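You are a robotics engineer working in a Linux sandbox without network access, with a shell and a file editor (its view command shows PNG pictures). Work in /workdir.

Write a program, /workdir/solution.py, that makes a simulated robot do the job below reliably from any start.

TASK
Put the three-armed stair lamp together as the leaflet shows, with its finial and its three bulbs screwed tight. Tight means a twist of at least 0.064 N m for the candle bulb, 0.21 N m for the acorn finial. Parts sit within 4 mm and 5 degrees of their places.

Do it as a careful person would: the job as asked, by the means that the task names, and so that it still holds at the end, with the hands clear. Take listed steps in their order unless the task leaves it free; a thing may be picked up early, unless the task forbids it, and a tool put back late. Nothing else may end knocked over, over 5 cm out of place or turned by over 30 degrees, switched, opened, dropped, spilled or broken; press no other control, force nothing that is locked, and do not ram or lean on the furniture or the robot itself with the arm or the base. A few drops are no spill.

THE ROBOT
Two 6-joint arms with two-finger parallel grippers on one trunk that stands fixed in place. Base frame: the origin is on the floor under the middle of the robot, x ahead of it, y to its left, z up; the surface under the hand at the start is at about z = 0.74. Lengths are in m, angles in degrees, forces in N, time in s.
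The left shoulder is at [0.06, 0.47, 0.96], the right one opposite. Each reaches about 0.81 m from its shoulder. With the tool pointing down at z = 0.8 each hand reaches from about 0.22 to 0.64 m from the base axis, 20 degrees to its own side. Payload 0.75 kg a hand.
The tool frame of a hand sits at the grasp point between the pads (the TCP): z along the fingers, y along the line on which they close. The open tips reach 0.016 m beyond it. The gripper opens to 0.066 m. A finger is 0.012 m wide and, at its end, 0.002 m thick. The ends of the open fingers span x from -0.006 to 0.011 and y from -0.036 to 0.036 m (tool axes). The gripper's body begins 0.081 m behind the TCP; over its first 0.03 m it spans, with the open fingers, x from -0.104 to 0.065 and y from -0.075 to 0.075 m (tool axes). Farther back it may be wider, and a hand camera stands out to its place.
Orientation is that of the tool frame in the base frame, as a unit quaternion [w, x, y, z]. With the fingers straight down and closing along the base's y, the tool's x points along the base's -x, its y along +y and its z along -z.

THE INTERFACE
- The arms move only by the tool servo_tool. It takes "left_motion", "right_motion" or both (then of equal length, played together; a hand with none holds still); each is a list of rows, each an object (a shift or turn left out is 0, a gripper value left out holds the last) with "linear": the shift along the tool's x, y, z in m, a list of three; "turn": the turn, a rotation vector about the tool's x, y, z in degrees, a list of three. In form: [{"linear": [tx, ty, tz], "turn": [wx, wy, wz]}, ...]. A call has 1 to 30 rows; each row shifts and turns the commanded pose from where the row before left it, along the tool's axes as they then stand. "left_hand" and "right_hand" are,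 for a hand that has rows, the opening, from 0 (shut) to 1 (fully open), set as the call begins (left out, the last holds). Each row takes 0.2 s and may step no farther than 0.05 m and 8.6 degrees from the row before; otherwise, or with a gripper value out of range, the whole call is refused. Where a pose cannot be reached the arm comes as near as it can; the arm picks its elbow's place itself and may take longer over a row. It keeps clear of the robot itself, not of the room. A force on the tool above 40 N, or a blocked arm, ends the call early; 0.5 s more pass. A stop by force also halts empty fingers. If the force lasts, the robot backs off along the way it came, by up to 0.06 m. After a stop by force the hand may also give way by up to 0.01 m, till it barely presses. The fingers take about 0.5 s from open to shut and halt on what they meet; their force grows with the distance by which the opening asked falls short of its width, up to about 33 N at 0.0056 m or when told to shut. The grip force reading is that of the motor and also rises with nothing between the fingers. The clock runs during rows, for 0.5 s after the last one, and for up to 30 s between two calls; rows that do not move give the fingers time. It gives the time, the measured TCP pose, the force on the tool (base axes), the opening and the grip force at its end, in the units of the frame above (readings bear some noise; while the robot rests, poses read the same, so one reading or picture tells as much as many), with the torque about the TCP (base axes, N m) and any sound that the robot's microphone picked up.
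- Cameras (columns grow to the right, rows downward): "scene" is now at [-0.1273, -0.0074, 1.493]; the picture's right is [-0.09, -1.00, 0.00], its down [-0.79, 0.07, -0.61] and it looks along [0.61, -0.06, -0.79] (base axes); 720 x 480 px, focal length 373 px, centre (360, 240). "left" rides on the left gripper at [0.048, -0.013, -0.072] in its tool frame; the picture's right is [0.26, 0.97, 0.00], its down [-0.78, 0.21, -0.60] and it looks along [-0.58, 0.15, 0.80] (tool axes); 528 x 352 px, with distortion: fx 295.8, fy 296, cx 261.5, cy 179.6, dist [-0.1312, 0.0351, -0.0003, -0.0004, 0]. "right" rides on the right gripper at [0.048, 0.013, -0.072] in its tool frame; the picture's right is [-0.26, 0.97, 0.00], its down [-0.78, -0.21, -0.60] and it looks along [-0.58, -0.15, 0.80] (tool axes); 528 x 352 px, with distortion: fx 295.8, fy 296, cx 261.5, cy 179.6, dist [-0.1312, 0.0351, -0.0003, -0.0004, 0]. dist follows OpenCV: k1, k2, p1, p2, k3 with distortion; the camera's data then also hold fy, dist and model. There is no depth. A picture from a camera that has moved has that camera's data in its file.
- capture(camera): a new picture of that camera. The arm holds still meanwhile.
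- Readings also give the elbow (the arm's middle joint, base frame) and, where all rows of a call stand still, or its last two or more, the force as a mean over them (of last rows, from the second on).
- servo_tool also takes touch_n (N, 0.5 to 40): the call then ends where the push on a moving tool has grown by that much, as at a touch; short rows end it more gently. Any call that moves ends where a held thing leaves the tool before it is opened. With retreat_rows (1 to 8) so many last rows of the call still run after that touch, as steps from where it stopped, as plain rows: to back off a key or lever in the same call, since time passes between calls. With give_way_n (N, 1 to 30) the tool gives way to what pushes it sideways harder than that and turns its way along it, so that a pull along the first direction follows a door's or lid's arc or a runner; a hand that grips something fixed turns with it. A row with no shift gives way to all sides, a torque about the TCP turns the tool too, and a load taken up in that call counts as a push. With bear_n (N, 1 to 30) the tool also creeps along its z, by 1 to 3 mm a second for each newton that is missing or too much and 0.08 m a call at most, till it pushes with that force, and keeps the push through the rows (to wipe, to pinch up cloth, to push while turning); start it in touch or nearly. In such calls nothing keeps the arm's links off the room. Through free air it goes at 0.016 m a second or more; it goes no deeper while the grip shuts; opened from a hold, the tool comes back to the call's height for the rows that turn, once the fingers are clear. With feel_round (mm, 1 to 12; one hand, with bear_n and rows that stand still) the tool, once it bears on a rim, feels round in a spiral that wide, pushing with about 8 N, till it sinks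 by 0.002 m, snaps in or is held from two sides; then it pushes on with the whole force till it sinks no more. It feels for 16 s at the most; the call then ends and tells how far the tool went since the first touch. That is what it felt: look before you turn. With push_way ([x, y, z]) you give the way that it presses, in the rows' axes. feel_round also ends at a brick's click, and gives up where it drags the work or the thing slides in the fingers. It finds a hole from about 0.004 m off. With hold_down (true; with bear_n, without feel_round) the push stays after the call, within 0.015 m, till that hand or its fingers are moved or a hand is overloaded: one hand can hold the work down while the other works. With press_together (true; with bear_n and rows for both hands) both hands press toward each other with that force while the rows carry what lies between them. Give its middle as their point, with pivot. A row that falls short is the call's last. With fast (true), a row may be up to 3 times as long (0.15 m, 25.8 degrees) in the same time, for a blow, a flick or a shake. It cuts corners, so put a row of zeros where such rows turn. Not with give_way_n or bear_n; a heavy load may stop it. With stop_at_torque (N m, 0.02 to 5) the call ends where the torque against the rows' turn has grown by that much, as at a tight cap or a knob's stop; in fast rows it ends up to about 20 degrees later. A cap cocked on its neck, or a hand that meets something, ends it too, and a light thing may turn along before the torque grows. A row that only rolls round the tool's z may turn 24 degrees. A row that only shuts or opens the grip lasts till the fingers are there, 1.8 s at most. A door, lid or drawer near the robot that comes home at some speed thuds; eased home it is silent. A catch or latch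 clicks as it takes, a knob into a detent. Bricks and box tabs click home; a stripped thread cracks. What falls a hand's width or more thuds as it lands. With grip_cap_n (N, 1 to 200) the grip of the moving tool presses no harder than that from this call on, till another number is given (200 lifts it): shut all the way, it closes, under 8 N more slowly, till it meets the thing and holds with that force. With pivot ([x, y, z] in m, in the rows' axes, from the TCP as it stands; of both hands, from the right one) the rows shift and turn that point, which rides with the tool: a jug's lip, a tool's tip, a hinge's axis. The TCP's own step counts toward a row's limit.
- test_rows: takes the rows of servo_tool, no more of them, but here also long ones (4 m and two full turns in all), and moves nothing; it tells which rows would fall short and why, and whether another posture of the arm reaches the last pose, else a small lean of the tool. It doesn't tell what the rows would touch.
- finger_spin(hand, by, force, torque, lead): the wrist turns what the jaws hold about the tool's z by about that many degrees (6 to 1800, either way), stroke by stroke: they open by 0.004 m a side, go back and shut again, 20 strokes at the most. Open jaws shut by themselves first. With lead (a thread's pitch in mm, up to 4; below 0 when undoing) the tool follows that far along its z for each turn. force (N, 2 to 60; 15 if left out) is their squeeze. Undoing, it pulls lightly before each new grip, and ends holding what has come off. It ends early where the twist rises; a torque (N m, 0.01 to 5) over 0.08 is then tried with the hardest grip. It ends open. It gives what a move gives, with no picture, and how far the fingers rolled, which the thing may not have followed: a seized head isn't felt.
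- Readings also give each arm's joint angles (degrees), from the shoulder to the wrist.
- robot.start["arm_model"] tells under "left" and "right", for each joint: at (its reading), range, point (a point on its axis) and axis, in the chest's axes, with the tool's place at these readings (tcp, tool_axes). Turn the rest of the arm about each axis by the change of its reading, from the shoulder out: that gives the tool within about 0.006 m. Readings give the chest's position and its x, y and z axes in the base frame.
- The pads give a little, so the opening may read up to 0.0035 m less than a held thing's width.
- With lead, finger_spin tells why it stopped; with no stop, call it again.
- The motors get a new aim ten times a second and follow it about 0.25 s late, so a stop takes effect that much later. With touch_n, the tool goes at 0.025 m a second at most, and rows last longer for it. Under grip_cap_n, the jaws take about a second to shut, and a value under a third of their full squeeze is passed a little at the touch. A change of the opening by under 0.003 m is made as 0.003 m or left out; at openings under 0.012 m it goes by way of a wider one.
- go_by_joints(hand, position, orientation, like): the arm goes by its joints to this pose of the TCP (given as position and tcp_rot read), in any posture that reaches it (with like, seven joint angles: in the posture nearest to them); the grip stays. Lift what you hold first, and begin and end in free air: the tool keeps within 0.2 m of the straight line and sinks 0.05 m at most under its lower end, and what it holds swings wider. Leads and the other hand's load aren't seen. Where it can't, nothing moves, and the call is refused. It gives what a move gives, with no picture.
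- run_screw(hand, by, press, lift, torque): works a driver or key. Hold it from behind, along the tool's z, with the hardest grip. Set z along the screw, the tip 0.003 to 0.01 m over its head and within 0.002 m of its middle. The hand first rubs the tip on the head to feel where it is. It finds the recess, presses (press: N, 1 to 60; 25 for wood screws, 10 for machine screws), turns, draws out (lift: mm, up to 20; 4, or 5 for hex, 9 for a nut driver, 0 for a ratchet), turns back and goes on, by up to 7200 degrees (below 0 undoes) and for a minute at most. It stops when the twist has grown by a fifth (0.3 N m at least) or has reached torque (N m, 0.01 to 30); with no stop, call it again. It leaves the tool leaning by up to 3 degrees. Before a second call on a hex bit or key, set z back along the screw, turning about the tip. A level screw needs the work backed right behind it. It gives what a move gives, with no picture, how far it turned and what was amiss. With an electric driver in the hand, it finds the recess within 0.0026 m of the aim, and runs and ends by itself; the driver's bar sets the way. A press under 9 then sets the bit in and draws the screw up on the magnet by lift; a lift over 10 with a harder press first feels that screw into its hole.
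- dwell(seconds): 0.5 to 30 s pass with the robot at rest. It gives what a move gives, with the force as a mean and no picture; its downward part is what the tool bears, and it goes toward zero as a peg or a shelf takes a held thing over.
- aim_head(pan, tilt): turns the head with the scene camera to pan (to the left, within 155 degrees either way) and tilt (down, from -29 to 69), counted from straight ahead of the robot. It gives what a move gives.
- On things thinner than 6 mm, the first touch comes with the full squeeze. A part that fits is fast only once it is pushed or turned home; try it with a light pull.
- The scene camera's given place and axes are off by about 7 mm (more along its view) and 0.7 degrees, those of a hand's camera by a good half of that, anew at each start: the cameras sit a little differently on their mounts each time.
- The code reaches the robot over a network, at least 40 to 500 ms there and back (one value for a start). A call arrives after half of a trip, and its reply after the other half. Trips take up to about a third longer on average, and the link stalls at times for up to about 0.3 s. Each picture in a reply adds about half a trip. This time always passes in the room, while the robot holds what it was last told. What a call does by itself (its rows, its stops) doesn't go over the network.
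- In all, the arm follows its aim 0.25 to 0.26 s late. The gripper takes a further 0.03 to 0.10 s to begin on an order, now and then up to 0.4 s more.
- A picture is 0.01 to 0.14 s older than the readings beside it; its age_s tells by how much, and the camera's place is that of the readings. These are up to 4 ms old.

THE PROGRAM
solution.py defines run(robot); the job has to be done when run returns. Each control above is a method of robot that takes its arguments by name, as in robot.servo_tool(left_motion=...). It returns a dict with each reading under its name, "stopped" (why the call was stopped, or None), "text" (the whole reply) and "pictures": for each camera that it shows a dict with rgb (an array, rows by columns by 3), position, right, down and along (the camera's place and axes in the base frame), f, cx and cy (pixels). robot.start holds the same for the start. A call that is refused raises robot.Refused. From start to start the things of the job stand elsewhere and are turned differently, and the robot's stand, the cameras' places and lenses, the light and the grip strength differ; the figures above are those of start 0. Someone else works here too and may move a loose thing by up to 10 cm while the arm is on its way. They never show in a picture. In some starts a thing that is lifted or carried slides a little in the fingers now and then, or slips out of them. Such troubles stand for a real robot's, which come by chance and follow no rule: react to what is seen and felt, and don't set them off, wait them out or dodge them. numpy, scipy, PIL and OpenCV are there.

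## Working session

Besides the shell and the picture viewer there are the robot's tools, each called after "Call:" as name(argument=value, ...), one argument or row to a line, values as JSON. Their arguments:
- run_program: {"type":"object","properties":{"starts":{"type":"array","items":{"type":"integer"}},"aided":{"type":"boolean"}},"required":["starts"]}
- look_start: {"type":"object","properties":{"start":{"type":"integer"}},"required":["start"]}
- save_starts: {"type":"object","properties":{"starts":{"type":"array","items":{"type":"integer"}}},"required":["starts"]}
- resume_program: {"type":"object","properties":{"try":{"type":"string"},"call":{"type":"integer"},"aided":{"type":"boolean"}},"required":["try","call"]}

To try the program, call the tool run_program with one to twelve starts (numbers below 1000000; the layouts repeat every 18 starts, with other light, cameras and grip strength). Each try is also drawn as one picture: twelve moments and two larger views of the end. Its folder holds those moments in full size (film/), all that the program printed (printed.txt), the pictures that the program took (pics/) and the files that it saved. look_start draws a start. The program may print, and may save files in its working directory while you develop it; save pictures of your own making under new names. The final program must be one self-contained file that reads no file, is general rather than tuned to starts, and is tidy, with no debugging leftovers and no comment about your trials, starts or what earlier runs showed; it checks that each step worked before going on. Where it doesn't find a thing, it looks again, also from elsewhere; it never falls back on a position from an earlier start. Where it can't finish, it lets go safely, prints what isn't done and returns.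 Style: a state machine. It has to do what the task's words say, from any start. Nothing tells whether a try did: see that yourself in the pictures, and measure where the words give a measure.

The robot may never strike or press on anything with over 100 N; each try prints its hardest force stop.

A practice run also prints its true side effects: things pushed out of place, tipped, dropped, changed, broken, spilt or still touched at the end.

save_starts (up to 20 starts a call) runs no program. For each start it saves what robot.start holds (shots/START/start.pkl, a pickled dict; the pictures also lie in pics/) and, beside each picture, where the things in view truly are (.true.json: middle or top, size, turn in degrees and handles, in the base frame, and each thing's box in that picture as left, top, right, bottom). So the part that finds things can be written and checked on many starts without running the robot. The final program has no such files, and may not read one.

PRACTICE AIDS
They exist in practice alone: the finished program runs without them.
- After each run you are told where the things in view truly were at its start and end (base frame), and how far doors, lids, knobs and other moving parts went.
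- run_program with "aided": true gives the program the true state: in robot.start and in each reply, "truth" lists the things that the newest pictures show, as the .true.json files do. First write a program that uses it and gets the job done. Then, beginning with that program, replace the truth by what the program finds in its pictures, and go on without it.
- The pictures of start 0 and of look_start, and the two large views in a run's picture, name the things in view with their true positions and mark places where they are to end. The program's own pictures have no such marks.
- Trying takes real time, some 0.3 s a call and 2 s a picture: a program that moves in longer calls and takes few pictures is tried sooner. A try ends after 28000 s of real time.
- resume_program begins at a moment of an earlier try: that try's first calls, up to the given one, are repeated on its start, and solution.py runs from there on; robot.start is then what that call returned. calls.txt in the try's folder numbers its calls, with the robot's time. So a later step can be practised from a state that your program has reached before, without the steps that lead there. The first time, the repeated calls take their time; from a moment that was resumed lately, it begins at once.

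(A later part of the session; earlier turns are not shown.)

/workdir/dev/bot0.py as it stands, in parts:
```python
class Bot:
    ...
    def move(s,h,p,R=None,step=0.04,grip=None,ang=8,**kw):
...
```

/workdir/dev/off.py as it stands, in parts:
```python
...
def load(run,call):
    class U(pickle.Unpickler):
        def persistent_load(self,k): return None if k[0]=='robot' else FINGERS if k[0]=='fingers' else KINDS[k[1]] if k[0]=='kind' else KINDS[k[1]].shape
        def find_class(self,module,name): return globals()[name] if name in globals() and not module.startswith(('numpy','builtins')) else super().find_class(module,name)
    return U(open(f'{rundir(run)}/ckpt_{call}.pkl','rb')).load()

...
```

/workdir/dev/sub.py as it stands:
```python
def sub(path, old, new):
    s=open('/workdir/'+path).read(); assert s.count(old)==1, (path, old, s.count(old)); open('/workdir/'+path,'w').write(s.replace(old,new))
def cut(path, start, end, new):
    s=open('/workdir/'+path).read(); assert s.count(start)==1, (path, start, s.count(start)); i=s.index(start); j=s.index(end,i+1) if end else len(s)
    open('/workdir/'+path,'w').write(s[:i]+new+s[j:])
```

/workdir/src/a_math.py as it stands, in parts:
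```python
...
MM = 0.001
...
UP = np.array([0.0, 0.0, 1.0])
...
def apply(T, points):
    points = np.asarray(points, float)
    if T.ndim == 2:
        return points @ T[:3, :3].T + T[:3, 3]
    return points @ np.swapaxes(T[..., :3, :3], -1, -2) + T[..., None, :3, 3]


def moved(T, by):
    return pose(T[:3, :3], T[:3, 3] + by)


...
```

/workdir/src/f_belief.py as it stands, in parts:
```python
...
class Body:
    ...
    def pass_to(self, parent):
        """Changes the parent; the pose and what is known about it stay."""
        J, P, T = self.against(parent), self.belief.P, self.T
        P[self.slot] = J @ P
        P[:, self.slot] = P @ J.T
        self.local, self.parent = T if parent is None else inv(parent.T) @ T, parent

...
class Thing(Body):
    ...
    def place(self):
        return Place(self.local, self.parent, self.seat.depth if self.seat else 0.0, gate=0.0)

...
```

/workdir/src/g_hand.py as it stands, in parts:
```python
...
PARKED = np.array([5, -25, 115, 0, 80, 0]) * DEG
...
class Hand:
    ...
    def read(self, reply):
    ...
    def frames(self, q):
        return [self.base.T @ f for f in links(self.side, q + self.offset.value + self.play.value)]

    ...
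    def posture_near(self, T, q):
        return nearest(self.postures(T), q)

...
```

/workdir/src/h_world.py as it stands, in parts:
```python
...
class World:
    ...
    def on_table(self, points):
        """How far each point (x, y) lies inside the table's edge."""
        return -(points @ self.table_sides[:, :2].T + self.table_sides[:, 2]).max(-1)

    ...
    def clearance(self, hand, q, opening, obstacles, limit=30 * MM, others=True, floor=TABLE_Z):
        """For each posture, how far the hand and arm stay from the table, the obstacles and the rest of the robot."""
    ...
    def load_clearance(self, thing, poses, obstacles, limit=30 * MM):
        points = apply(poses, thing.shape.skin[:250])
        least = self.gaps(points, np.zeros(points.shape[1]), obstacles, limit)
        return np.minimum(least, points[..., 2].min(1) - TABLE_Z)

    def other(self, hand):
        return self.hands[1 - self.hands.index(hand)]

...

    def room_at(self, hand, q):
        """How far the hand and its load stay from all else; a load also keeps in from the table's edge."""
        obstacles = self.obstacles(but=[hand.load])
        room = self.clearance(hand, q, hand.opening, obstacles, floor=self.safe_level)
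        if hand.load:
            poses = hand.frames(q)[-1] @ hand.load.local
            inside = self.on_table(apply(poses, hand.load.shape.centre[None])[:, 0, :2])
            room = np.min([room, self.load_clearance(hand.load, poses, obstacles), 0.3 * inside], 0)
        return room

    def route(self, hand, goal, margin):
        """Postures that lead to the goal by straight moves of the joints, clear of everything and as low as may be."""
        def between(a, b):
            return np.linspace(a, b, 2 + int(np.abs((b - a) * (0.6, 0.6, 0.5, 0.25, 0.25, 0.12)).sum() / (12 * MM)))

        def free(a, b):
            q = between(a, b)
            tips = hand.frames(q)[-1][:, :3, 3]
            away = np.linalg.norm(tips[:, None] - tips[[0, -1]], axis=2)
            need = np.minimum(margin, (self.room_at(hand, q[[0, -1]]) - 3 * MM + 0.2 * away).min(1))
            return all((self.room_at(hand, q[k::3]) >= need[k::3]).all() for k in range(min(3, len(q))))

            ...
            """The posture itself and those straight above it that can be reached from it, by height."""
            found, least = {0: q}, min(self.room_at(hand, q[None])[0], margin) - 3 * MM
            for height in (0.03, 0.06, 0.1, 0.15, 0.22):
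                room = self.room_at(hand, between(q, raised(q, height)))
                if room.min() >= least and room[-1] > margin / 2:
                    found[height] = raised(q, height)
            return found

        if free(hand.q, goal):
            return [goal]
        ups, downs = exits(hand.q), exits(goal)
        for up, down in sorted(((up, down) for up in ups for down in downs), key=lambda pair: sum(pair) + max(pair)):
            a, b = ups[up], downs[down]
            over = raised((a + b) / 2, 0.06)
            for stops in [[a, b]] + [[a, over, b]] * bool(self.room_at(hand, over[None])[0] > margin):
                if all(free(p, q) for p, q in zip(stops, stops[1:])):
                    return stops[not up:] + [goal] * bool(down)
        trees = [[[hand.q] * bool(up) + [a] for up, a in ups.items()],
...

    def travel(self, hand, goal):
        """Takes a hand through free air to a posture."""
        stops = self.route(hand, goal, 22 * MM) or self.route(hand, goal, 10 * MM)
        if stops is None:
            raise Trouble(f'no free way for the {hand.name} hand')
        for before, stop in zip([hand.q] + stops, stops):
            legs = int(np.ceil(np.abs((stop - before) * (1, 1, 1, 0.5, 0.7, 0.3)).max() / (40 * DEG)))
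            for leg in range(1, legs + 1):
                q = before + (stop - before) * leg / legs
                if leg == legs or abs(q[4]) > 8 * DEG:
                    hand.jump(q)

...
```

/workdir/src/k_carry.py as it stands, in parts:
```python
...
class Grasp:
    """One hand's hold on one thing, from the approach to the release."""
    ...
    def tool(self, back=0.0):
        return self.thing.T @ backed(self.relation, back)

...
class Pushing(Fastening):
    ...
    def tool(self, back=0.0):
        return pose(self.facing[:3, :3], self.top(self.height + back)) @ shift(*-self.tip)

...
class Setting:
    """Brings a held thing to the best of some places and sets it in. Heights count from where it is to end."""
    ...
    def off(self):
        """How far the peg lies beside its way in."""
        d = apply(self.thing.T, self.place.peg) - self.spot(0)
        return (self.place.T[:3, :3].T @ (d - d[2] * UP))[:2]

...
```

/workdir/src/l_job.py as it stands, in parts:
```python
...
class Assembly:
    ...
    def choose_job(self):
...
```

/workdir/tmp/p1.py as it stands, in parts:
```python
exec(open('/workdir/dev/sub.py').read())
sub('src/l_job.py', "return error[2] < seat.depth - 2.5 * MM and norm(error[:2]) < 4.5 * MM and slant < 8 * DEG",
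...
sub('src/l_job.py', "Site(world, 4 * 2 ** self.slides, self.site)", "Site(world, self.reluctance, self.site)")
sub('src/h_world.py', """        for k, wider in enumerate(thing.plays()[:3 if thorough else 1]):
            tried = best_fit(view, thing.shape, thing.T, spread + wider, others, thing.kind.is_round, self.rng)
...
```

```bash
cd /workdir && cat dev/off.py dev/sub.py dev/piv3.py dev/virtall.sh; cat exp/x12.py; cat dev/resume.sh; ls runs | tail -30; df -h . | tail -1
```

```text
# exec this: offline access to the sources and to checkpoints.  job=load('016_start39',170)
import glob,pickle,io,sys,types,time
exec(''.join(open(f).read() for f in sorted(glob.glob('/workdir/src/*.py'))))
np.set_printoptions(precision=2,suppress=True,linewidth=200)
def say(*a): print(*[np.round(w,2) if isinstance(w,(float,np.ndarray)) else w for w in a])
def note_fit(*a): pass
def truth_near(*a): return ''
Setting.say=lambda *a: None
KINDS=catalogue(); FINGERS=Shape(finger_solids())
def rundir(run): return glob.glob(f'/workdir/runs/*{run}')[-1]
def log_of(run): return pickle.load(open(rundir(run)+'/log.pkl','rb'))
def load(run,call):
    class U(pickle.Unpickler):
        def persistent_load(self,k): return None if k[0]=='robot' else FINGERS if k[0]=='fingers' else KINDS[k[1]] if k[0]=='kind' else KINDS[k[1]].shape
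        def find_class(self,module,name): return globals()[name] if name in globals() and not module.startswith(('numpy','builtins')) else super().find_class(module,name)
    return U(open(f'{rundir(run)}/ckpt_{call}.pkl','rb')).load()

NAMES = {'lamp foot': 'foot', 'lamp arm': 'arm', 'fluted shade': 'shade', 'hub cover': 'cover', 'turned column': 'column',
         'candle bulb': 'bulb', 'acorn finial': 'finial', 'bulb holder': 'bulb holder', 'arm holder': 'arm holder',
         'leaflet': 'leaflet'}


def pic_files(run):
    import os
    d=rundir(run); L=log_of(run)
    return dict(zip([i+1 for i,c in enumerate(L['calls']) if c[0]=='capture'],[f for f in sorted(glob.glob(d+'/pics/*.png'),key=lambda f:int(os.path.basename(f).split('_')[0])) if not os.path.basename(f).startswith('000')]))

_W={}
def scene_at(run,call):
    """(world, view, truth) as believed at a look of a run; hands are posed roughly"""
    import copy
    L=log_of(run); n=next(n for n in L['notes'] if n[0]=='look' and n[1]==call); files=pic_files(run)
    class R: start=L['start']; Refused=Exception
    global catalogue
    catalogue=lambda: KINDS
    if run not in _W: _W[run]=World(R)
    w=_W[run]
    def view_of(n):
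        cam=n[2]; p=dict(L['calls'][n[1]-1][2]['pictures'][cam]); p['rgb']=cv2.imread(files[n[1]])[:,:,::-1]
        c=table_colour(p['rgb']); v=View(p,n[3],np.array([137.,150,124]) if c is None else c); return v
    if w.table_sides is None: w.find_table(view_of(next(n for n in L['notes'] if n[0]=='look')))
    r=next(c[2] for c in L['calls'][:call][::-1] if c[0]!='capture' and not isinstance(c[2],str))
    for h,(T,o,off) in zip(w.hands,n[5]):
        h.read(r); h.offset.value=off.copy(); h.play.value*=0; h.base.local=np.eye(4); h.base.local=T@inv(h.T)
    v=view_of(n); v.camera=w.eye if n[2]=='scene' else w.hands[n[2]=='right'].camera
    v.camera.local=inv(v.camera.parent.T)@v.T
    w.belief.P*=0
    for t in w.things: t.known=False; t.put(np.eye(4))
    for i,name,T,o in n[4]: w.things[i].known=True; w.things[i].put(T)
    v.camera.loosen(0.3,2,v.T)
    w.mask_robot(v)
    return w,v,L['calls'][call-1][2].get('truth',[])

def draw(v,shape,T,im,col):
    for x,y in Contour(v,shape,T,(),spacing=3).found: im[int(y+.5),int(x+.5)]=col

def montage(ims,cols,scale=1,path='/workdir/tmp/a.png'):
    h,w=max(i.shape[0] for i in ims),max(i.shape[1] for i in ims); rows=-(-len(ims)//cols); out=np.zeros((rows*h,cols*w,3),np.uint8)
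    for k,i in enumerate(ims): out[k//cols*h:k//cols*h+i.shape[0],k%cols*w:k%cols*w+i.shape[1]]=i
    cv2.imwrite(path,cv2.resize(out[:,:,::-1],None,fx=scale,fy=scale,interpolation=cv2.INTER_AREA if scale<1 else cv2.INTER_CUBIC))
def sub(path, old, new):
    s=open('/workdir/'+path).read(); assert s.count(old)==1, (path, old, s.count(old)); open('/workdir/'+path,'w').write(s.replace(old,new))
def cut(path, start, end, new):
    s=open('/workdir/'+path).read(); assert s.count(start)==1, (path, start, s.count(start)); i=s.index(start); j=s.index(end,i+1) if end else len(s)
    open('/workdir/'+path,'w').write(s[:i]+new+s[j:])
# piv3.py RUN...: pivot of an arm that was just let go, scanned in the head's picture
exec(open('/workdir/dev/off.py').read())
import functools
log_of=functools.lru_cache(2)(log_of); pic_files=functools.lru_cache(2)(pic_files)
K=KINDS['arm']; G=np.array([-88.1,0,-34.5])*MM
for run in sys.argv[1:]:
    L=log_of(run); held=None; line=''; on=False
    for n in L['notes']:
        if n[0]=='say':
            if n[2].startswith('take '): w=n[2].split(); held=int(w[2]); pit=w[5]
            if n[2].startswith('put '): on=n[2].startswith('put arm on foot')
        if n[0]=='look' and on and n[2]=='scene':
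            on=False
            w,v,truth=scene_at(run,n[1]); th=w.things[held]; T=th.T
            t=min((t for t in truth if t['name']=='lamp arm'),key=lambda t:norm(t['centre']-th.middle),default=None)
            others=w.in_front_of(v,th,T); res=[]
            g=apply(T,G); fr=pose(T[:3,:3],g)
            fs=[best_fit(v,K.shape,turned(T,p*DEG*T[:3,1],g),th.covariance(0.5,1.2,fr),others,False,w.rng) for p in (0,-5,-10,-20,-40)]
            for p in (-8,0,8,16,26,38,50,62):
                U=turned(T,p*DEG*T[:3,1],g)
                f=best_fit(v,K.shape,U,th.covariance((0.5,4,0.5),1.2,fr),others,False,w.rng)
                if f: res.append((f.support,p+f.step[1]/DEG,f.edges))
            s,p,e=max(res,default=(0,0,0))
            line+=f"\n  {n[1]} p{float(pit):.0f} true {t and t['tilt']} bel {lean(T)/DEG:.0f} frozen {[f and (round(f.support*100),f.edges) for f in fs]} best {s*100:.0f}@{p:.0f} ({e})"
    print(run[-8:],line,flush=True)
cd /workdir; (python3 dev/virt.py 0 1 2 3 4 5 6 7 8 > tmp/v1.txt 2>&1 & python3 dev/virt.py 9 10 11 12 13 14 15 16 17 > tmp/v2.txt 2>&1; wait); cat tmp/v1.txt tmp/v2.txt | sed -E 's/ (sha|cov|col)[lr]-?[0-9]+:[0-3]\+[0-3]( |$)/ /g; s/ (sha|cov|col)[lr]-?[0-9]+:[0-3]\+[0-3]( |$)/ /g; s/ (arm|bul|fin)[lr]-?[0-9]+:[0-3]\+[0-3] / . /g;s/ (arm|bul|fin)[lr]-?[0-9]+:[0-3]\+[0-3] / . /g; s/:[0-3]\+[0-3]>/>/g' | cut -c1-420

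Assembly.MOST_SETBACKS = 3
WAYS = [(5.5, 6.5), (3.5, 3.5), (3.5, 6), (5.5, 3.5), (4.5, 8), (5.5, 6.5), (3.5, 3.5), (3.5, 6), (4.5, 8), (4.5, 5)]
LEAST = 8


def attempt(self, side, down):
    depth, inside = self.place.depth, np.array([3, -3]) * MM
    self.tilt = CORNER_FIRST
    self.hover(depth + 3 * MM, inside, 1.5 * MM)
    self.press(depth - 3.5 * MM, inside)
    rec = [self.height]
    parts = np.linspace(0.25, 1, 4)
    self.bear([self.tool(self.height, (1 - part) * self.off) for part in parts],
              [(-2 * part, 2 * part, -down) for part in parts])
    rec += [*self.off, self.height]
    shares = np.tile([1, 1, 0.5, 0, 0, 0.5], 2)
    self.bear([self.tool(self.height, self.off)] * len(shares),
              [(-side * share, side * (1 - share), -down) for share in shares])
    rec += [*self.off, self.height]
    if norm(self.off) < 4.5 * MM:
        self.straighten(0)
        rec += [*self.off, self.height]
    ok = self.height < depth - 4 * MM and norm(self.off) < 4.5 * MM
    say('TRIAL', side, down, ok, np.array(rec) / MM)
    return ok


def trials(self):
    s = self.setting = Setting(self.grasp, self.targets)
    if not (s.place.in_lamp and s.thing.held_firmly):
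        s.arrive(); s.enter(); s.lower()
        return self.let_go
    s.arrive()
    for k, way in enumerate(WAYS):
        ok = False
        try:
            ok = attempt(s, *way)
        except Trouble as t:
            say('TR', t)
            if not self.grasp.holds(): raise
        if ok and k >= LEAST:
            break
        s.hand.relax()
        s.tilt = np.zeros(3)
        s.hand.glide(s.tool(s.place.depth + 12 * MM), 4 * MM, free=False)
        s.hand.jump(s.hand.posture_near(s.tool(s.place.depth + 16 * MM), s.hand.q))
        s.watch(2)
    s.lower()
    say('LOWERED', s.height / MM)
    if ONLY_ONE:
        return None
    return self.let_go


Assembly.set_down = trials
Assembly.STEPS = ('arm',)
Assembly.review = lambda self: None
Assembly.finish = lambda self: None


def main(robot):
    global ONLY_ONE
    ONLY_ONE = bool(RESUME)
    job = restore(robot) if RESUME else Assembly(robot)
    job.setbacks = 0
    job.run(job.choose_job if RESUME else job.get_ready)


def run(robot):
    dev_run(robot, main)
#!/bin/bash
# resume.sh RUN CALL : append that checkpoint to the dev solution.py
python3 - "$1" "$2" <<'P'
import sys,glob,base64,zlib
d=glob.glob(f'/workdir/runs/*{sys.argv[1]}')[-1]
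b=base64.b64encode(zlib.compress(open(f'{d}/ckpt_{sys.argv[2]}.pkl','rb').read())).decode()
open('/workdir/solution.py','a').write(f'\nRESUMED_AT, RESUME = {sys.argv[2]}, "{b}"\n')
P
027_start98
028_start90
029_start90
030_start90
031_start103
031_start104
031_start105
031_start106
031_start107
031_start108
031_start109
031_start110
031_start111
031_start112
031_start113
031_start117
032_start113
033_start113
034_start114
034_start115
034_start116
034_start118
034_start119
034_start120
034_start121
034_start122
034_start123
034_start124
034_start125
034_start127
/dev/vda        252G   21G   61G  25% /
```

```bash
cd /workdir && grep -n "room_at" src/*.py dev/*.py | grep -v "^src/h_world" ; cat > tmp/e1.py <<'E'
exec(open('/workdir/dev/sub.py').read())
cut('src/h_world.py', '    def room_at(self, hand, q):', '        def between(a, b):', '''    def room_at(self, hand, q):
        """How far the hand and its load stay from all else."""
        obstacles = self.obstacles(but=[hand.load])
        room = self.clearance(hand, q, hand.opening, obstacles, floor=self.safe_level)
        if hand.load:
            room = np.minimum(room, self.load_clearance(hand.load, hand.frames(q)[-1] @ hand.load.local, obstacles))
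        return room

    def route(self, hand, goal, margin):
        """Postures that lead to the goal by straight moves of the joints, clear of everything and as low as may be.

        A load keeps in from the table's edge, as far as the two ends of its way allow.
        """
        def inside(q):
            return self.on_table(apply(hand.frames(q)[-1] @ hand.load.local, hand.load.shape.centre[None])[:, 0, :2])

        def room_at(q):
            room = self.room_at(hand, q)
            return np.minimum(room, margin + 0.3 * (inside(q) - rim)) if hand.load else room

''')
s=open('/workdir/src/h_world.py').read()
i=s.index('        def between(a, b):'); j=s.index('    def travel(')
body=s[i:j].replace('self.room_at(hand, ','room_at(')
body=body.replace('''        if free(hand.q, goal):
''','''        rim = min(margin / 0.3, *inside(np.array([hand.q, goal])) - 10 * MM) if hand.load else 0
        if free(hand.q, goal):
''')
open('/workdir/src/h_world.py','w').write(s[:i]+body+s[j:])
E
python3 tmp/e1.py; sed -n '/def room_at/,/def travel/p' src/h_world.py | head -90; python3 dev/brief.py 034_start124 | grep -n '!!' | head -20; ls runs/034_start124 | head -40 | tr '\n' ' '
```

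```text
    def room_at(self, hand, q):
        """How far the hand and its load stay from all else."""
        obstacles = self.obstacles(but=[hand.load])
        room = self.clearance(hand, q, hand.opening, obstacles, floor=self.safe_level)
        if hand.load:
            room = np.minimum(room, self.load_clearance(hand.load, hand.frames(q)[-1] @ hand.load.local, obstacles))
        return room

    def route(self, hand, goal, margin):
        """Postures that lead to the goal by straight moves of the joints, clear of everything and as low as may be.

        A load keeps in from the table's edge, as far as the two ends of its way allow.
        """
        def inside(q):
            return self.on_table(apply(hand.frames(q)[-1] @ hand.load.local, hand.load.shape.centre[None])[:, 0, :2])

        def room_at(q):
            room = self.room_at(hand, q)
            return np.minimum(room, margin + 0.3 * (inside(q) - rim)) if hand.load else room

        def between(a, b):
            return np.linspace(a, b, 2 + int(np.abs((b - a) * (0.6, 0.6, 0.5, 0.25, 0.25, 0.12)).sum() / (12 * MM)))

        def free(a, b):
            q = between(a, b)
            tips = hand.frames(q)[-1][:, :3, 3]
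            away = np.linalg.norm(tips[:, None] - tips[[0, -1]], axis=2)
            need = np.minimum(margin, (room_at(q[[0, -1]]) - 3 * MM + 0.2 * away).min(1))
            return all((room_at(q[k::3]) >= need[k::3]).all() for k in range(min(3, len(q))))

        def raised(q, height):
            for inward in (0, 0.3, 0.7):
                T = hand.frames(q)[-1]
                back = unit((shoulder(hand.side) - T[:3, 3]) * (1, 1, 0))
                higher = hand.posture_near(moved(T, height * (UP + inward * back)), q)
                if within_limits(higher):
                    return higher
            return q

        def exits(q):
            """The posture itself and those straight above it that can be reached from it, by height."""
            found, least = {0: q}, min(room_at(q[None])[0], margin) - 3 * MM
            for height in (0.03, 0.06, 0.1, 0.15, 0.22):
                room = room_at(between(q, raised(q, height)))
                if room.min() >= least and room[-1] > margin / 2:
                    found[height] = raised(q, height)
            return found

        rim = min(margin / 0.3, *inside(np.array([hand.q, goal])) - 10 * MM) if hand.load else 0
        if free(hand.q, goal):
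            return [goal]
        ups, downs = exits(hand.q), exits(goal)
        for up, down in sorted(((up, down) for up in ups for down in downs), key=lambda pair: sum(pair) + max(pair)):
            a, b = ups[up], downs[down]
            over = raised((a + b) / 2, 0.06)
            for stops in [[a, b]] + [[a, over, b]] * bool(room_at(over[None])[0] > margin):
                if all(free(p, q) for p, q in zip(stops, stops[1:])):
                    return stops[not up:] + [goal] * bool(down)
        trees = [[[hand.q] * bool(up) + [a] for up, a in ups.items()],
                 [[goal] * bool(down) + [b] for down, b in downs.items()]]
        for _ in range(150):
            base = raised(hand.q + self.rng.uniform() * (goal - hand.q), self.rng.uniform(0.02, 0.25))
            q = np.clip(base + self.rng.normal(0, (12, 8, 8, 12, 12, 30)) * DEG, JOINT_LOW, JOINT_HIGH)
            if room_at(q[None])[0] < margin:
                continue
            joined = []
            for tree in trees:
                nearest = sorted(tree, key=lambda branch: norm(branch[-1] - q))[:2]
                joined.append(next((branch + [q] for branch in nearest if free(branch[-1], q)), None))
                tree += [joined[-1]] if joined[-1] else []
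            if all(joined):
                return joined[0][1:] + joined[1][-2::-1]
        return None

    def travel(self, hand, goal):
12:170 arm 9 l p25 y180 c0.43 ->foot(229,66) c1.47 !!186 no free way for the left hand ->foot(229,66) c1.67 !!187 no free way for the left hand ->None(544,292) c1.65 relT  lean 2/0
14:204 arm 8 l p25 y180 c0.47 !!208 the arm is not where it was
16:212 arm 7 l p25 y180 c0.49 ->foot(229,66) c1.17 !!224 no free way for the left hand ->foot(229,66) c1.29 !!225 no free way for the left hand ->None(476,493) c1.56 relF  lean 0/52
18:244 arm 9 l p25 y180 c2.35 ->foot(229,66) c2.25 !!256 no free way for the left hand ->foot(229,66) c3.03 relF [-0.7 0.5 13.99] lean 2/2
20:303 arm 8 l p25 y180 c4.59 !!315 the left hand has run into something
21:318 arm 8 l p20 y180 c6.44 !!326 the left hand has run into something
22:329 arm 8 l p20 y180 c6.71 !!336 the left hand has run into something
24:370 arm 8 l p20 y180 c7.03 !!382 the left hand has run into something
29:487 arm 7 l p-25 y0 c5.34 !!500 the arm cannot be set down as it is held !!501 the arm cannot be set down as it is held !!502 the arm cannot be set down as it is held !!503 the arm cannot be set down as it is held ->None(495,120) c2.3 relF  lean 2/52
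calls.txt ckpt_114.pkl ckpt_145.pkl ckpt_170.pkl ckpt_204.pkl ckpt_212.pkl ckpt_244.pkl ckpt_288.pkl ckpt_303.pkl ckpt_318.pkl ckpt_329.pkl ckpt_339.pkl ckpt_370.pkl ckpt_385.pkl ckpt_416.pkl ckpt_431.pkl ckpt_459.pkl ckpt_487.pkl ckpt_50.pkl ckpt_83.pkl film film.png log.pkl pics printed.txt solution.py 
```

```bash
cd /workdir && cat src/g_hand.py src/b_arm.py
```

```text
# ---------------------------------------------------------------- the hands

STIFFNESS = np.array([1.5, 5.5, 4.0, 1.2, 2.0, 0.25]) / DEG
FREE_TORQUE = np.array([1.0, 1.7, 2.0, 0.45, 1.6, 0.3])
PARKED = np.array([5, -25, 115, 0, 80, 0]) * DEG
STILL = {'linear': [0.0, 0.0, 0.0]}


def outreach(q):
    """How far the upper arm, the forearm and the hand each stand out level, away from the shoulder."""
    slope = q[1] + q[2]
    hand = np.sin(slope) * np.cos(q[4]) + np.cos(slope) * np.sin(q[4]) * np.cos(q[3])
    return UPPER_ARM * np.sin(q[1]) + ELBOW_OFFSET * np.cos(q[1]), FOREARM * np.sin(slope), WRIST_TO_TCP * hand


def usual_sag(q):
    """How far each joint hangs beyond its aim under the arm's weight."""
    upper, fore, hand = outreach(q)
    return np.array([0, 4 * upper + 1.1 * fore + 0.9 * hand, 2.2 * fore + 0.6 * hand, 0, 1.5 * hand, 0]) * DEG


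def friction(q):
    """How far each joint trails its aim before it moves; for the shoulder, that grows with the arm's reach."""
    return np.array([0.25, 1.5 * max(sum(outreach(q)[:2]), 0.25), 0.43, 0.12, 0.1, 0.25]) * DEG


def finger_section(z):
    """The limits x0, x1, y0, y1 of the finger on the +y side at depth z, y counted from its pad (mm)."""
    return np.array([-1.7, 8.2, -0.26, 1.32]) + (16 - z) / 56 * np.array([-19.4, 11.6, 5.16, 23.28])


def finger_balls():
    balls = [(x, 16, z, 14) for x in (-10, 5, 20) for z in (-53, -69)]
    for z in (15.2, 12, 8, 3, -3, -10, -18, -27, -38):
        x0, x1, y0, y1 = finger_section(z)
        r = (y1 - y0) / 2
        balls += [(x, y0 + r, z, r) for x in np.linspace(x0 + 0.8 * r, x1 - 0.8 * r, 3)]
    return np.array(balls) * MM


FINGER_BALLS = finger_balls()
BODY_BALLS = MM * np.array([(x, y, -96, 17) for x in (-9, 9) for y in range(-66, 67, 22)]
                           + [(x, y, z, 19) for x in (-92, -68) for y in (-10, 10) for z in (-114, -138)]
                           + [(53, -13, -85, 19), (53, 13, -85, 19), (33, 0, -100, 20), (-40, 0, -125, 22),
                              (0, 0, -130, 33), (0, 0, -165, 33), (0, 0, -200, 38)])


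def gripper_balls(opening):
    """Balls (x, y, z, radius) that cover the gripper, in the tool frame."""
    finger = FINGER_BALLS + (0, opening / 2, 0, 0)
    return np.vstack([BODY_BALLS, finger, finger * (1, -1, 1, 1)])


def limb_balls(frames):
    """Centres of seven balls along the forearm, from the elbow on, and of five along the upper arm."""
    return np.concatenate([apply(frames[2], np.outer(np.linspace(0, 0.26, 7), UP)),
                           apply(frames[1], np.outer(np.linspace(0.05, 0.3, 5), UP))], -2)


LIMB_RADII = np.r_[[0.04] * 5, [0.032] * 2, [0.045] * 5]


class Hand:
    """One arm: its readings, the errors in them, and the aim that its motors hold."""

    def __init__(self, belief, call, start, name):
        self.name, self.call = name, call
        self.side = 1 if name == 'left' else -1
        self.base = Body(belief, np.eye(4))
        self.base.loosen(0.15, 2, shift(*shoulder(self.side)))
        self.offset = Angles(belief, (1.2, 1.5, 1.5, 3, 3, 3))
        self.play = Angles(belief, (0.08, 0.08, 0.1, 0.15, 0.15, 0.15))
        self.q = None
        self.read(start)
        self.given_mount = inv(links(self.side, self.q)[-1]) @ from_picture(start['pictures'][name])
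        self.camera = Body(belief, self.given_mount, self)
        self.camera.loosen(0.35, 3.5, self.camera.T)
        self.fingers = Body(belief, np.eye(4), self)
        self.sag, self.slack, self.aim = usual_sag(self.q), np.zeros(6), self.q - usual_sag(self.q)
        self.load = None

    # -- where it is

    def read(self, reply):
        self.opening = reply[self.name + '_grip_width']
        self.take_reading(np.delete(reply[self.name + '_joint angles'], 2) * DEG, 0.03 * DEG,
                          from_reading(reply[self.name + '_position'], reply[self.name + '_tcp_rot']))
        force = np.array(reply[self.name + '_contact_force'])
        moment = reply[self.name + '_moment'] + np.cross(reply[self.name + '_position'], force)
        self.twist = -links(self.side, self.q)[-1][:3, 2] @ reply[self.name + '_moment']
        self.effort = np.abs(joint_twists(self.side, self.q).T @ np.r_[moment, force] / FREE_TORQUE).max()

    def read_picture(self, picture):
        self.take_reading(self.q, 0.3 * DEG, from_picture(picture) @ inv(self.given_mount))

    def take_reading(self, q, roughly, T):
        """Joint angles that agree best with the rounded angles q and the tool pose T."""
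        F = links(self.side, q)[-1]
        scale = np.r_[[0.03 * DEG] * 3, [0.05 * MM] * 3]
        rows = np.vstack([adjoint(inv(F)) @ joint_twists(self.side, q) / scale[:, None], np.eye(6) / roughly])
        q = q + np.linalg.lstsq(rows, np.r_[untwist(inv(F) @ T) / scale, np.zeros(6)], rcond=None)[0]
        if self.q is not None:
            self.play.fade(np.exp(-norm((q - self.q) * (1, 1, 1, 0.5, 0.5, 0.3)) / (30 * DEG)))
        self.q = q

    def frames(self, q):
        return [self.base.T @ f for f in links(self.side, q + self.offset.value + self.play.value)]

    @property
    def T(self):
        return self.frames(self.q)[-1]

    def jacobian(self):
        J = self.base.jacobian()
        joints = adjoint(self.base.T) @ joint_twists(self.side, self.q + self.offset.value + self.play.value)
        J[:, self.offset.slot] = J[:, self.play.slot] = joints
        return J

    def postures(self, T):
        """The joint readings at which the tool truly has these poses."""
        return postures(self.side, inv(self.base.T) @ T) - self.offset.value - self.play.value

    def posture_near(self, T, q):
        return nearest(self.postures(T), q)

    def balls(self):
        frames, gripper = self.frames(self.q), gripper_balls(self.opening)
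        return np.vstack([apply(frames[-1], gripper[:, :3]), limb_balls(frames)]), np.r_[gripper[:, 3], LIMB_RADII]

    # -- moving

    @property
    def rest(self):
        """The posture in which the arm would stand if it touched nothing."""
        return self.aim + self.sag - self.slack

    def lead(self, q):
        """The aim that takes the joints to a posture against their sag and friction."""
        return q - self.sag + np.clip(self.slack + 40 * (q - self.rest), -friction(q), friction(q))

    def note_aim(self, aim):
        self.slack = np.clip(self.slack + aim - self.aim, -friction(aim), friction(aim))
        self.aim = aim

    def learn_sag(self):
        usual = usual_sag(self.q)
        self.sag = np.clip(self.q + self.slack - self.aim, usual - 3 * DEG, usual + 3 * DEG)

    def arrive_freely(self):
        """After a move through free air the joints should bear no more than their friction."""
        if self.effort > 2.2:
            raise Trouble(f'the {self.name} hand has run into something')
        self.learn_sag()

    def lose_aim(self):
        """After a stop the robot aims at where it stands."""
        self.slack, self.aim = np.zeros(6), self.q

    def jump(self, q):
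        """Goes by the joints to a posture, through free air. The joints may swing past their aims and stick there."""
        self.sag = usual_sag(q)
        aim = self.lead(q)
        T = links(self.side, aim)[-1]
        try:
            reply = self.call('go_by_joints', hand=self.name, position=T[:3, 3].tolist(),
                              orientation=np.roll(Rotation.from_matrix(T[:3, :3]).as_quat(), 1).tolist(),
                              like=np.insert(aim / DEG, 2, 0).tolist())
            self.note_aim(aim)
        except Refusal:
            reply = self.send(self.rows_to(aim, 1 + int(np.abs(aim - self.aim).sum() / (4 * DEG))) + [STILL])
        if reply['stopped'] or np.abs(self.q - q).max() > 6 * DEG:
            self.lose_aim()
            raise Trouble(f'the {self.name} arm did not get where it was sent: {reply["stopped"]}')
        self.slack = np.clip(self.aim + self.sag - self.q, -1.5 * friction(q), 1.5 * friction(q))
        self.arrive_freely()

    def row_to(self, aim):
        step = inv(links(self.side, self.aim)[-1]) @ links(self.side, aim)[-1]
        self.note_aim(aim)
        return {'linear': step[:3, 3].round(7).tolist(), 'turn': (log(step[:3, :3]) / DEG).round(4).tolist()}

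    def rows_to(self, aim, least=1):
        """Rows that take the aim there in even steps, each within the limits of a row."""
        distance, angle = gap(links(self.side, self.aim)[-1], links(self.side, aim)[-1])
        count = max(least, 1 + int(max(distance / (45 * MM), angle / (8 * DEG))))
        return [self.row_to(step) for step in np.linspace(self.aim, aim, count + 1)[1:]]

    def send(self, rows, **more):
        for first in range(0, len(rows), 30):
            try:
                reply = self.call('servo_tool', **{self.name + '_motion': rows[first:first + 30]}, **more)
                if reply['stopped']:
                    raise Trouble(f'the {self.name} hand was stopped: {reply["stopped"]}')
            except Trouble:
                self.lose_aim()
                raise
        return reply

    def give(self, point, force):
        """How far the joints have to be aimed beyond their posture for a point of the tool to push with a force."""
        return np.r_[np.cross(apply(self.T, point), force), force] @ joint_twists(self.side, self.q) / STIFFNESS

    def follow(self, poses, free=True, gives=0):
        """Takes the tool through poses that lie a row apart."""
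        path = [self.rest]
        for T in poses:
            path.append(self.posture_near(T, path[-1]))
        if np.isnan(path).any() or np.abs(np.diff(path, axis=0)).max() > 25 * DEG:
            raise Trouble(f'the {self.name} arm cannot follow that path')
        self.send([row for q in np.array(path[1:]) + gives for row in self.rows_to(self.lead(q))] + [STILL])
        if free:
            self.arrive_freely()

    def glide(self, goal, pace=20 * MM, free=True, point=(0, 0, 0)):
        """Turns the tool to a pose while a point of it goes along a straight line, at most pace per row."""
        start, goal = self.frames(self.rest)[-1] @ shift(*point), goal @ shift(*point)
        distance, angle = gap(start, goal)
        count = int(max(np.ceil(distance / pace), np.ceil(angle / min(5 * DEG, pace / 0.12)), 1))
        self.follow([blend(start, goal, (k + 1) / count) @ inv(shift(*point)) for k in range(count)], free)

    def slide(self, point, path, free=True):
        """Takes a point of the tool through nearby places without turning the aim, which would unsettle the wrist."""
        rows = []
        for goal in path:
            aimed, here = links(self.side, self.aim)[-1], apply(self.frames(self.rest)[-1], point)
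            per_shift = np.linalg.solve(joint_twists(self.side, self.aim), np.eye(6)[:, 3:])
            moves = (adjoint(shift(*-here)) @ joint_twists(self.side, self.rest + self.offset.value))[3:]
            d, most = np.zeros(3), friction(self.aim)
            for _ in range(200):
                wanted = self.slack + per_shift @ d
                turn = wanted - np.clip(wanted, -most, most)
                d = np.clip(d + 0.4 * (goal - here - moves @ turn), -26 * MM, 26 * MM)
            aim = nearest(postures(self.side, moved(aimed, d)), self.aim)
            if np.isnan(aim).any():
                break
            rows.append(self.row_to(aim))
        self.send(rows + [STILL, STILL])
        if len(rows) < len(path):
            raise Trouble(f'the {self.name} arm is at the end of its reach')
        if free:
            self.arrive_freely()

    def slide_to(self, point, goal, pace=4 * MM, free=True):
        here = apply(self.frames(self.rest)[-1], point)
        self.slide(point, np.linspace(here, goal, 2 + int(norm(goal - here) / pace))[1:], free)

    @property
    def unrolled(self):
        """The clockwise roll that takes the last joint to the middle of its range."""
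        return self.side * self.aim[5]

    def roll(self, angle, sink=0.0, pace=23 * DEG, **more):
        """Turns the tool about its own axis, clockwise as seen from the wrist, while it sinks along it."""
        count, rows = 1 + int(abs(angle) / pace), []
        for _ in range(count):
            T = links(self.side, self.aim)[-1] @ shift(z=sink / count) @ rz(angle / count)
            rows.append(self.row_to(nearest(postures(self.side, T), self.aim)))
        self.send(rows + [STILL], **more)

    def settle(self, goal, point=(0, 0, 0), within=0.6 * MM, tries=5):
        """Brings the tool to a pose, judged at a point of it."""
        for attempt in range(tries):
            off = apply(goal, point) - apply(self.T, point)
            if gap(self.T, goal)[1] > 1.0 * DEG * (1 + attempt / 4) or norm(off) > 6 * MM:
                self.glide(goal, 8 * MM)
            elif norm(off * (1, 1, 0.6)) > within:
                self.slide_to(point, apply(goal, point))

    def relax(self):
        """Takes the strain out of an arm that presses on something."""
        self.send(self.rows_to(self.q - self.sag, 3))
        self.slack = np.zeros(6)

    def set_opening(self, opening, squeeze=5):
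        """Opens the fingers so wide, or, given 0, shuts them with so many newtons."""
        part = float(np.clip(opening / FULL_OPENING, 0, 1))
        self.send([STILL] * (3 if part else 7), **{self.name + '_hand': part}, grip_cap_n=200 if part else squeeze)


# ---------------------------------------------------------------- the arms' kinematics

UPPER_ARM, ELBOW_OFFSET, FOREARM, WRIST_TO_TCP = 0.3, 0.05955, 0.3, 0.1998
JOINT_LOW = np.array([-168, -98, 22, -165, -99, -168]) * DEG
JOINT_HIGH = np.array([168, 69, 172, 165, 120, 168]) * DEG
JOINT_SPARE = np.array([4, 0, 3, 6, 3, 5]) * DEG
FULL_OPENING = 0.066
TOOL_DOWN = ry(np.pi)


def shoulder(side):
    return np.array([0.06, 0.47 * side, 0.96])


def links(side, q):
    """The frames after each of the six joints, for one posture or a stack of them."""
    frame, frames = shift(*shoulder(side)), []
    for step in (rz(-side * q[..., 0]), ry(q[..., 1]), shift(ELBOW_OFFSET, 0, UPPER_ARM) @ ry(q[..., 2]),
                 shift(z=FOREARM) @ rz(-side * q[..., 3]), ry(q[..., 4]),
                 rz(-side * q[..., 5]) @ shift(z=WRIST_TO_TCP)):
        frame = frame @ step
        frames.append(frame)
    return frames


def joint_twists(side, q):
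    """Columns: the tool's turn about the base's origin and its shift, per radian of each joint."""
    frames = links(side, q)
    axes = np.array([f[:3, 1] if j in (1, 2, 4) else -side * f[:3, 2] for j, f in enumerate(frames)])
    return np.hstack([axes, np.cross([f[:3, 3] for f in frames], axes)]).T


def postures(side, T):
    """Both wrist solutions for each tool pose, as (..., 2, 6); NaN where the wrist is out of reach."""
    d = T[..., :3, 3] - WRIST_TO_TCP * T[..., :3, 2] - shoulder(side)
    span, upper = np.linalg.norm(d, axis=-1), np.hypot(UPPER_ARM, ELBOW_OFFSET)
    azimuth, slope = np.arctan2(d[..., 1], d[..., 0]), np.arccos(d[..., 2] / span)
    with np.errstate(invalid='ignore'):
        above = np.arccos((upper ** 2 + span ** 2 - FOREARM ** 2) / (2 * upper * span))
        below = np.arccos((FOREARM ** 2 + span ** 2 - upper ** 2) / (2 * FOREARM * span))
    lift = slope - above - np.arctan2(ELBOW_OFFSET, UPPER_ARM)
    M = inv(rz(azimuth) @ ry(slope + below)) @ T
    roll, twirl = np.arctan2(M[..., 1, 2], M[..., 0, 2]), np.arctan2(M[..., 2, 1], -M[..., 2, 0])
    bend = np.arccos(np.clip(M[..., 2, 2], -1, 1))
    return np.stack([np.stack([-side * azimuth, lift, slope + below - lift, wrap(flip - side * roll),
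                               sign * bend, wrap(flip - side * twirl)], -1)
                     for flip, sign in ((0, 1), (np.pi, -1))], -2)


def nearest(options, q):
    """Of some postures, the one that is nearest to q."""
    found = q + wrap(options - q)
    return found[np.argmin(np.nan_to_num(np.abs(found - q).sum(1), nan=99))]


def within_limits(q, at_need=False):
    return np.all((q > JOINT_LOW - at_need * JOINT_SPARE) & (q < JOINT_HIGH + at_need * JOINT_SPARE), -1)


def tool_facing(yaw, pitch=0.0, roll=0.0):
    """Tool orientation with its camera looking toward yaw and its fingers swung up that way by pitch."""
    return rz(yaw) @ ry(-np.asarray(pitch)) @ TOOL_DOWN @ rz(roll)
```

```bash
cd /workdir && cat > tmp/t1.py <<'E'
exec(open('/workdir/dev/off.py').read())
for ck in (170,212,244):
    job=load('034_start124',ck); w=job.world
    st=job.choose_job(); print(st.__name__)
    g=Grasp(w,job.thing,job.move.source,job.move.grasp); h=g.hand; th=g.thing
    h.q=h.posture_near(g.tool(),g.q); h.opening=g.width
    o=w.other(h); o.q=PARKED.copy()
    th.pass_to(h); h.load=th; th.grip=g.point; th.seat=None
    h.q=h.posture_near(moved(h.T,g.source.clear_height*UP),h.q)
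    s=Setting(g,[job.move.target.place])
    goal=h.posture_near(s.tool(s.place.clear_height),s.q)
    t=time.time(); r=w.route(h,goal,22*MM); print('route',None if r is None else len(r),time.time()-t)
    if r:
        for q in [h.q]+r:
            c=apply(h.frames(q)[-1]@th.local,th.shape.centre); print(c/MM,w.on_table(c[:2])/MM)
E
python3 tmp/t1.py
```

```text
site [327.42 112.34] cost 12.06 True []
take
take arm 9 left pitch 25.0 yaw 180.0 cost 0.43 [  18.72   47.37   72.27   29.93   66.92 -107.79]
put arm on foot [228.54  66.85 857.25] cost 1.35 [ 65.21  26.98  96.91 -26.76  60.74 108.34]
route 3 0.5672121047973633
[528.58 260.88 818.43] 285.79134566754135
[370.26 177.12 991.78] 126.78585849966595
[ 259.97   81.31 1021.11] 15.70881458184814
[259.97  81.31 871.11] 15.70881458184925
site [327.38 111.82] cost 12.06 True []
take
take arm 7 left pitch 25.0 yaw 180.0 cost 0.49 [  -4.15   33.2   102.66   38.19   46.23 -103.86]
put arm on foot [228.59  66.27 857.33] cost 1.35 [ 65.32  27.02  96.8  -26.76  60.92 108.56]
route 2 0.547191858291626
[483.82 459.28 811.  ] 163.986314890249
[ 259.99   80.75 1021.17] 15.726187126874791
[259.99  80.75 871.17] 15.726187126875734
site [327.48 111.85] cost 12.07 True []
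take
take arm 9 left pitch 25.0 yaw 180.0 cost 2.35 [  18.81   47.15   72.69   30.2    66.51 -107.66]
put arm on foot [228.67  66.3  857.31] cost 2.12 [ 65.3   27.01  96.78 -26.84  60.99 108.56]
route 3 0.544381856918335
[528.61 260.57 818.33] 285.8229650622274
[370.1  176.62 991.3 ] 126.62339343443712
[ 260.08   80.78 1021.16] 15.813678458673264
[260.08  80.78 871.16] 15.813678458674874
```

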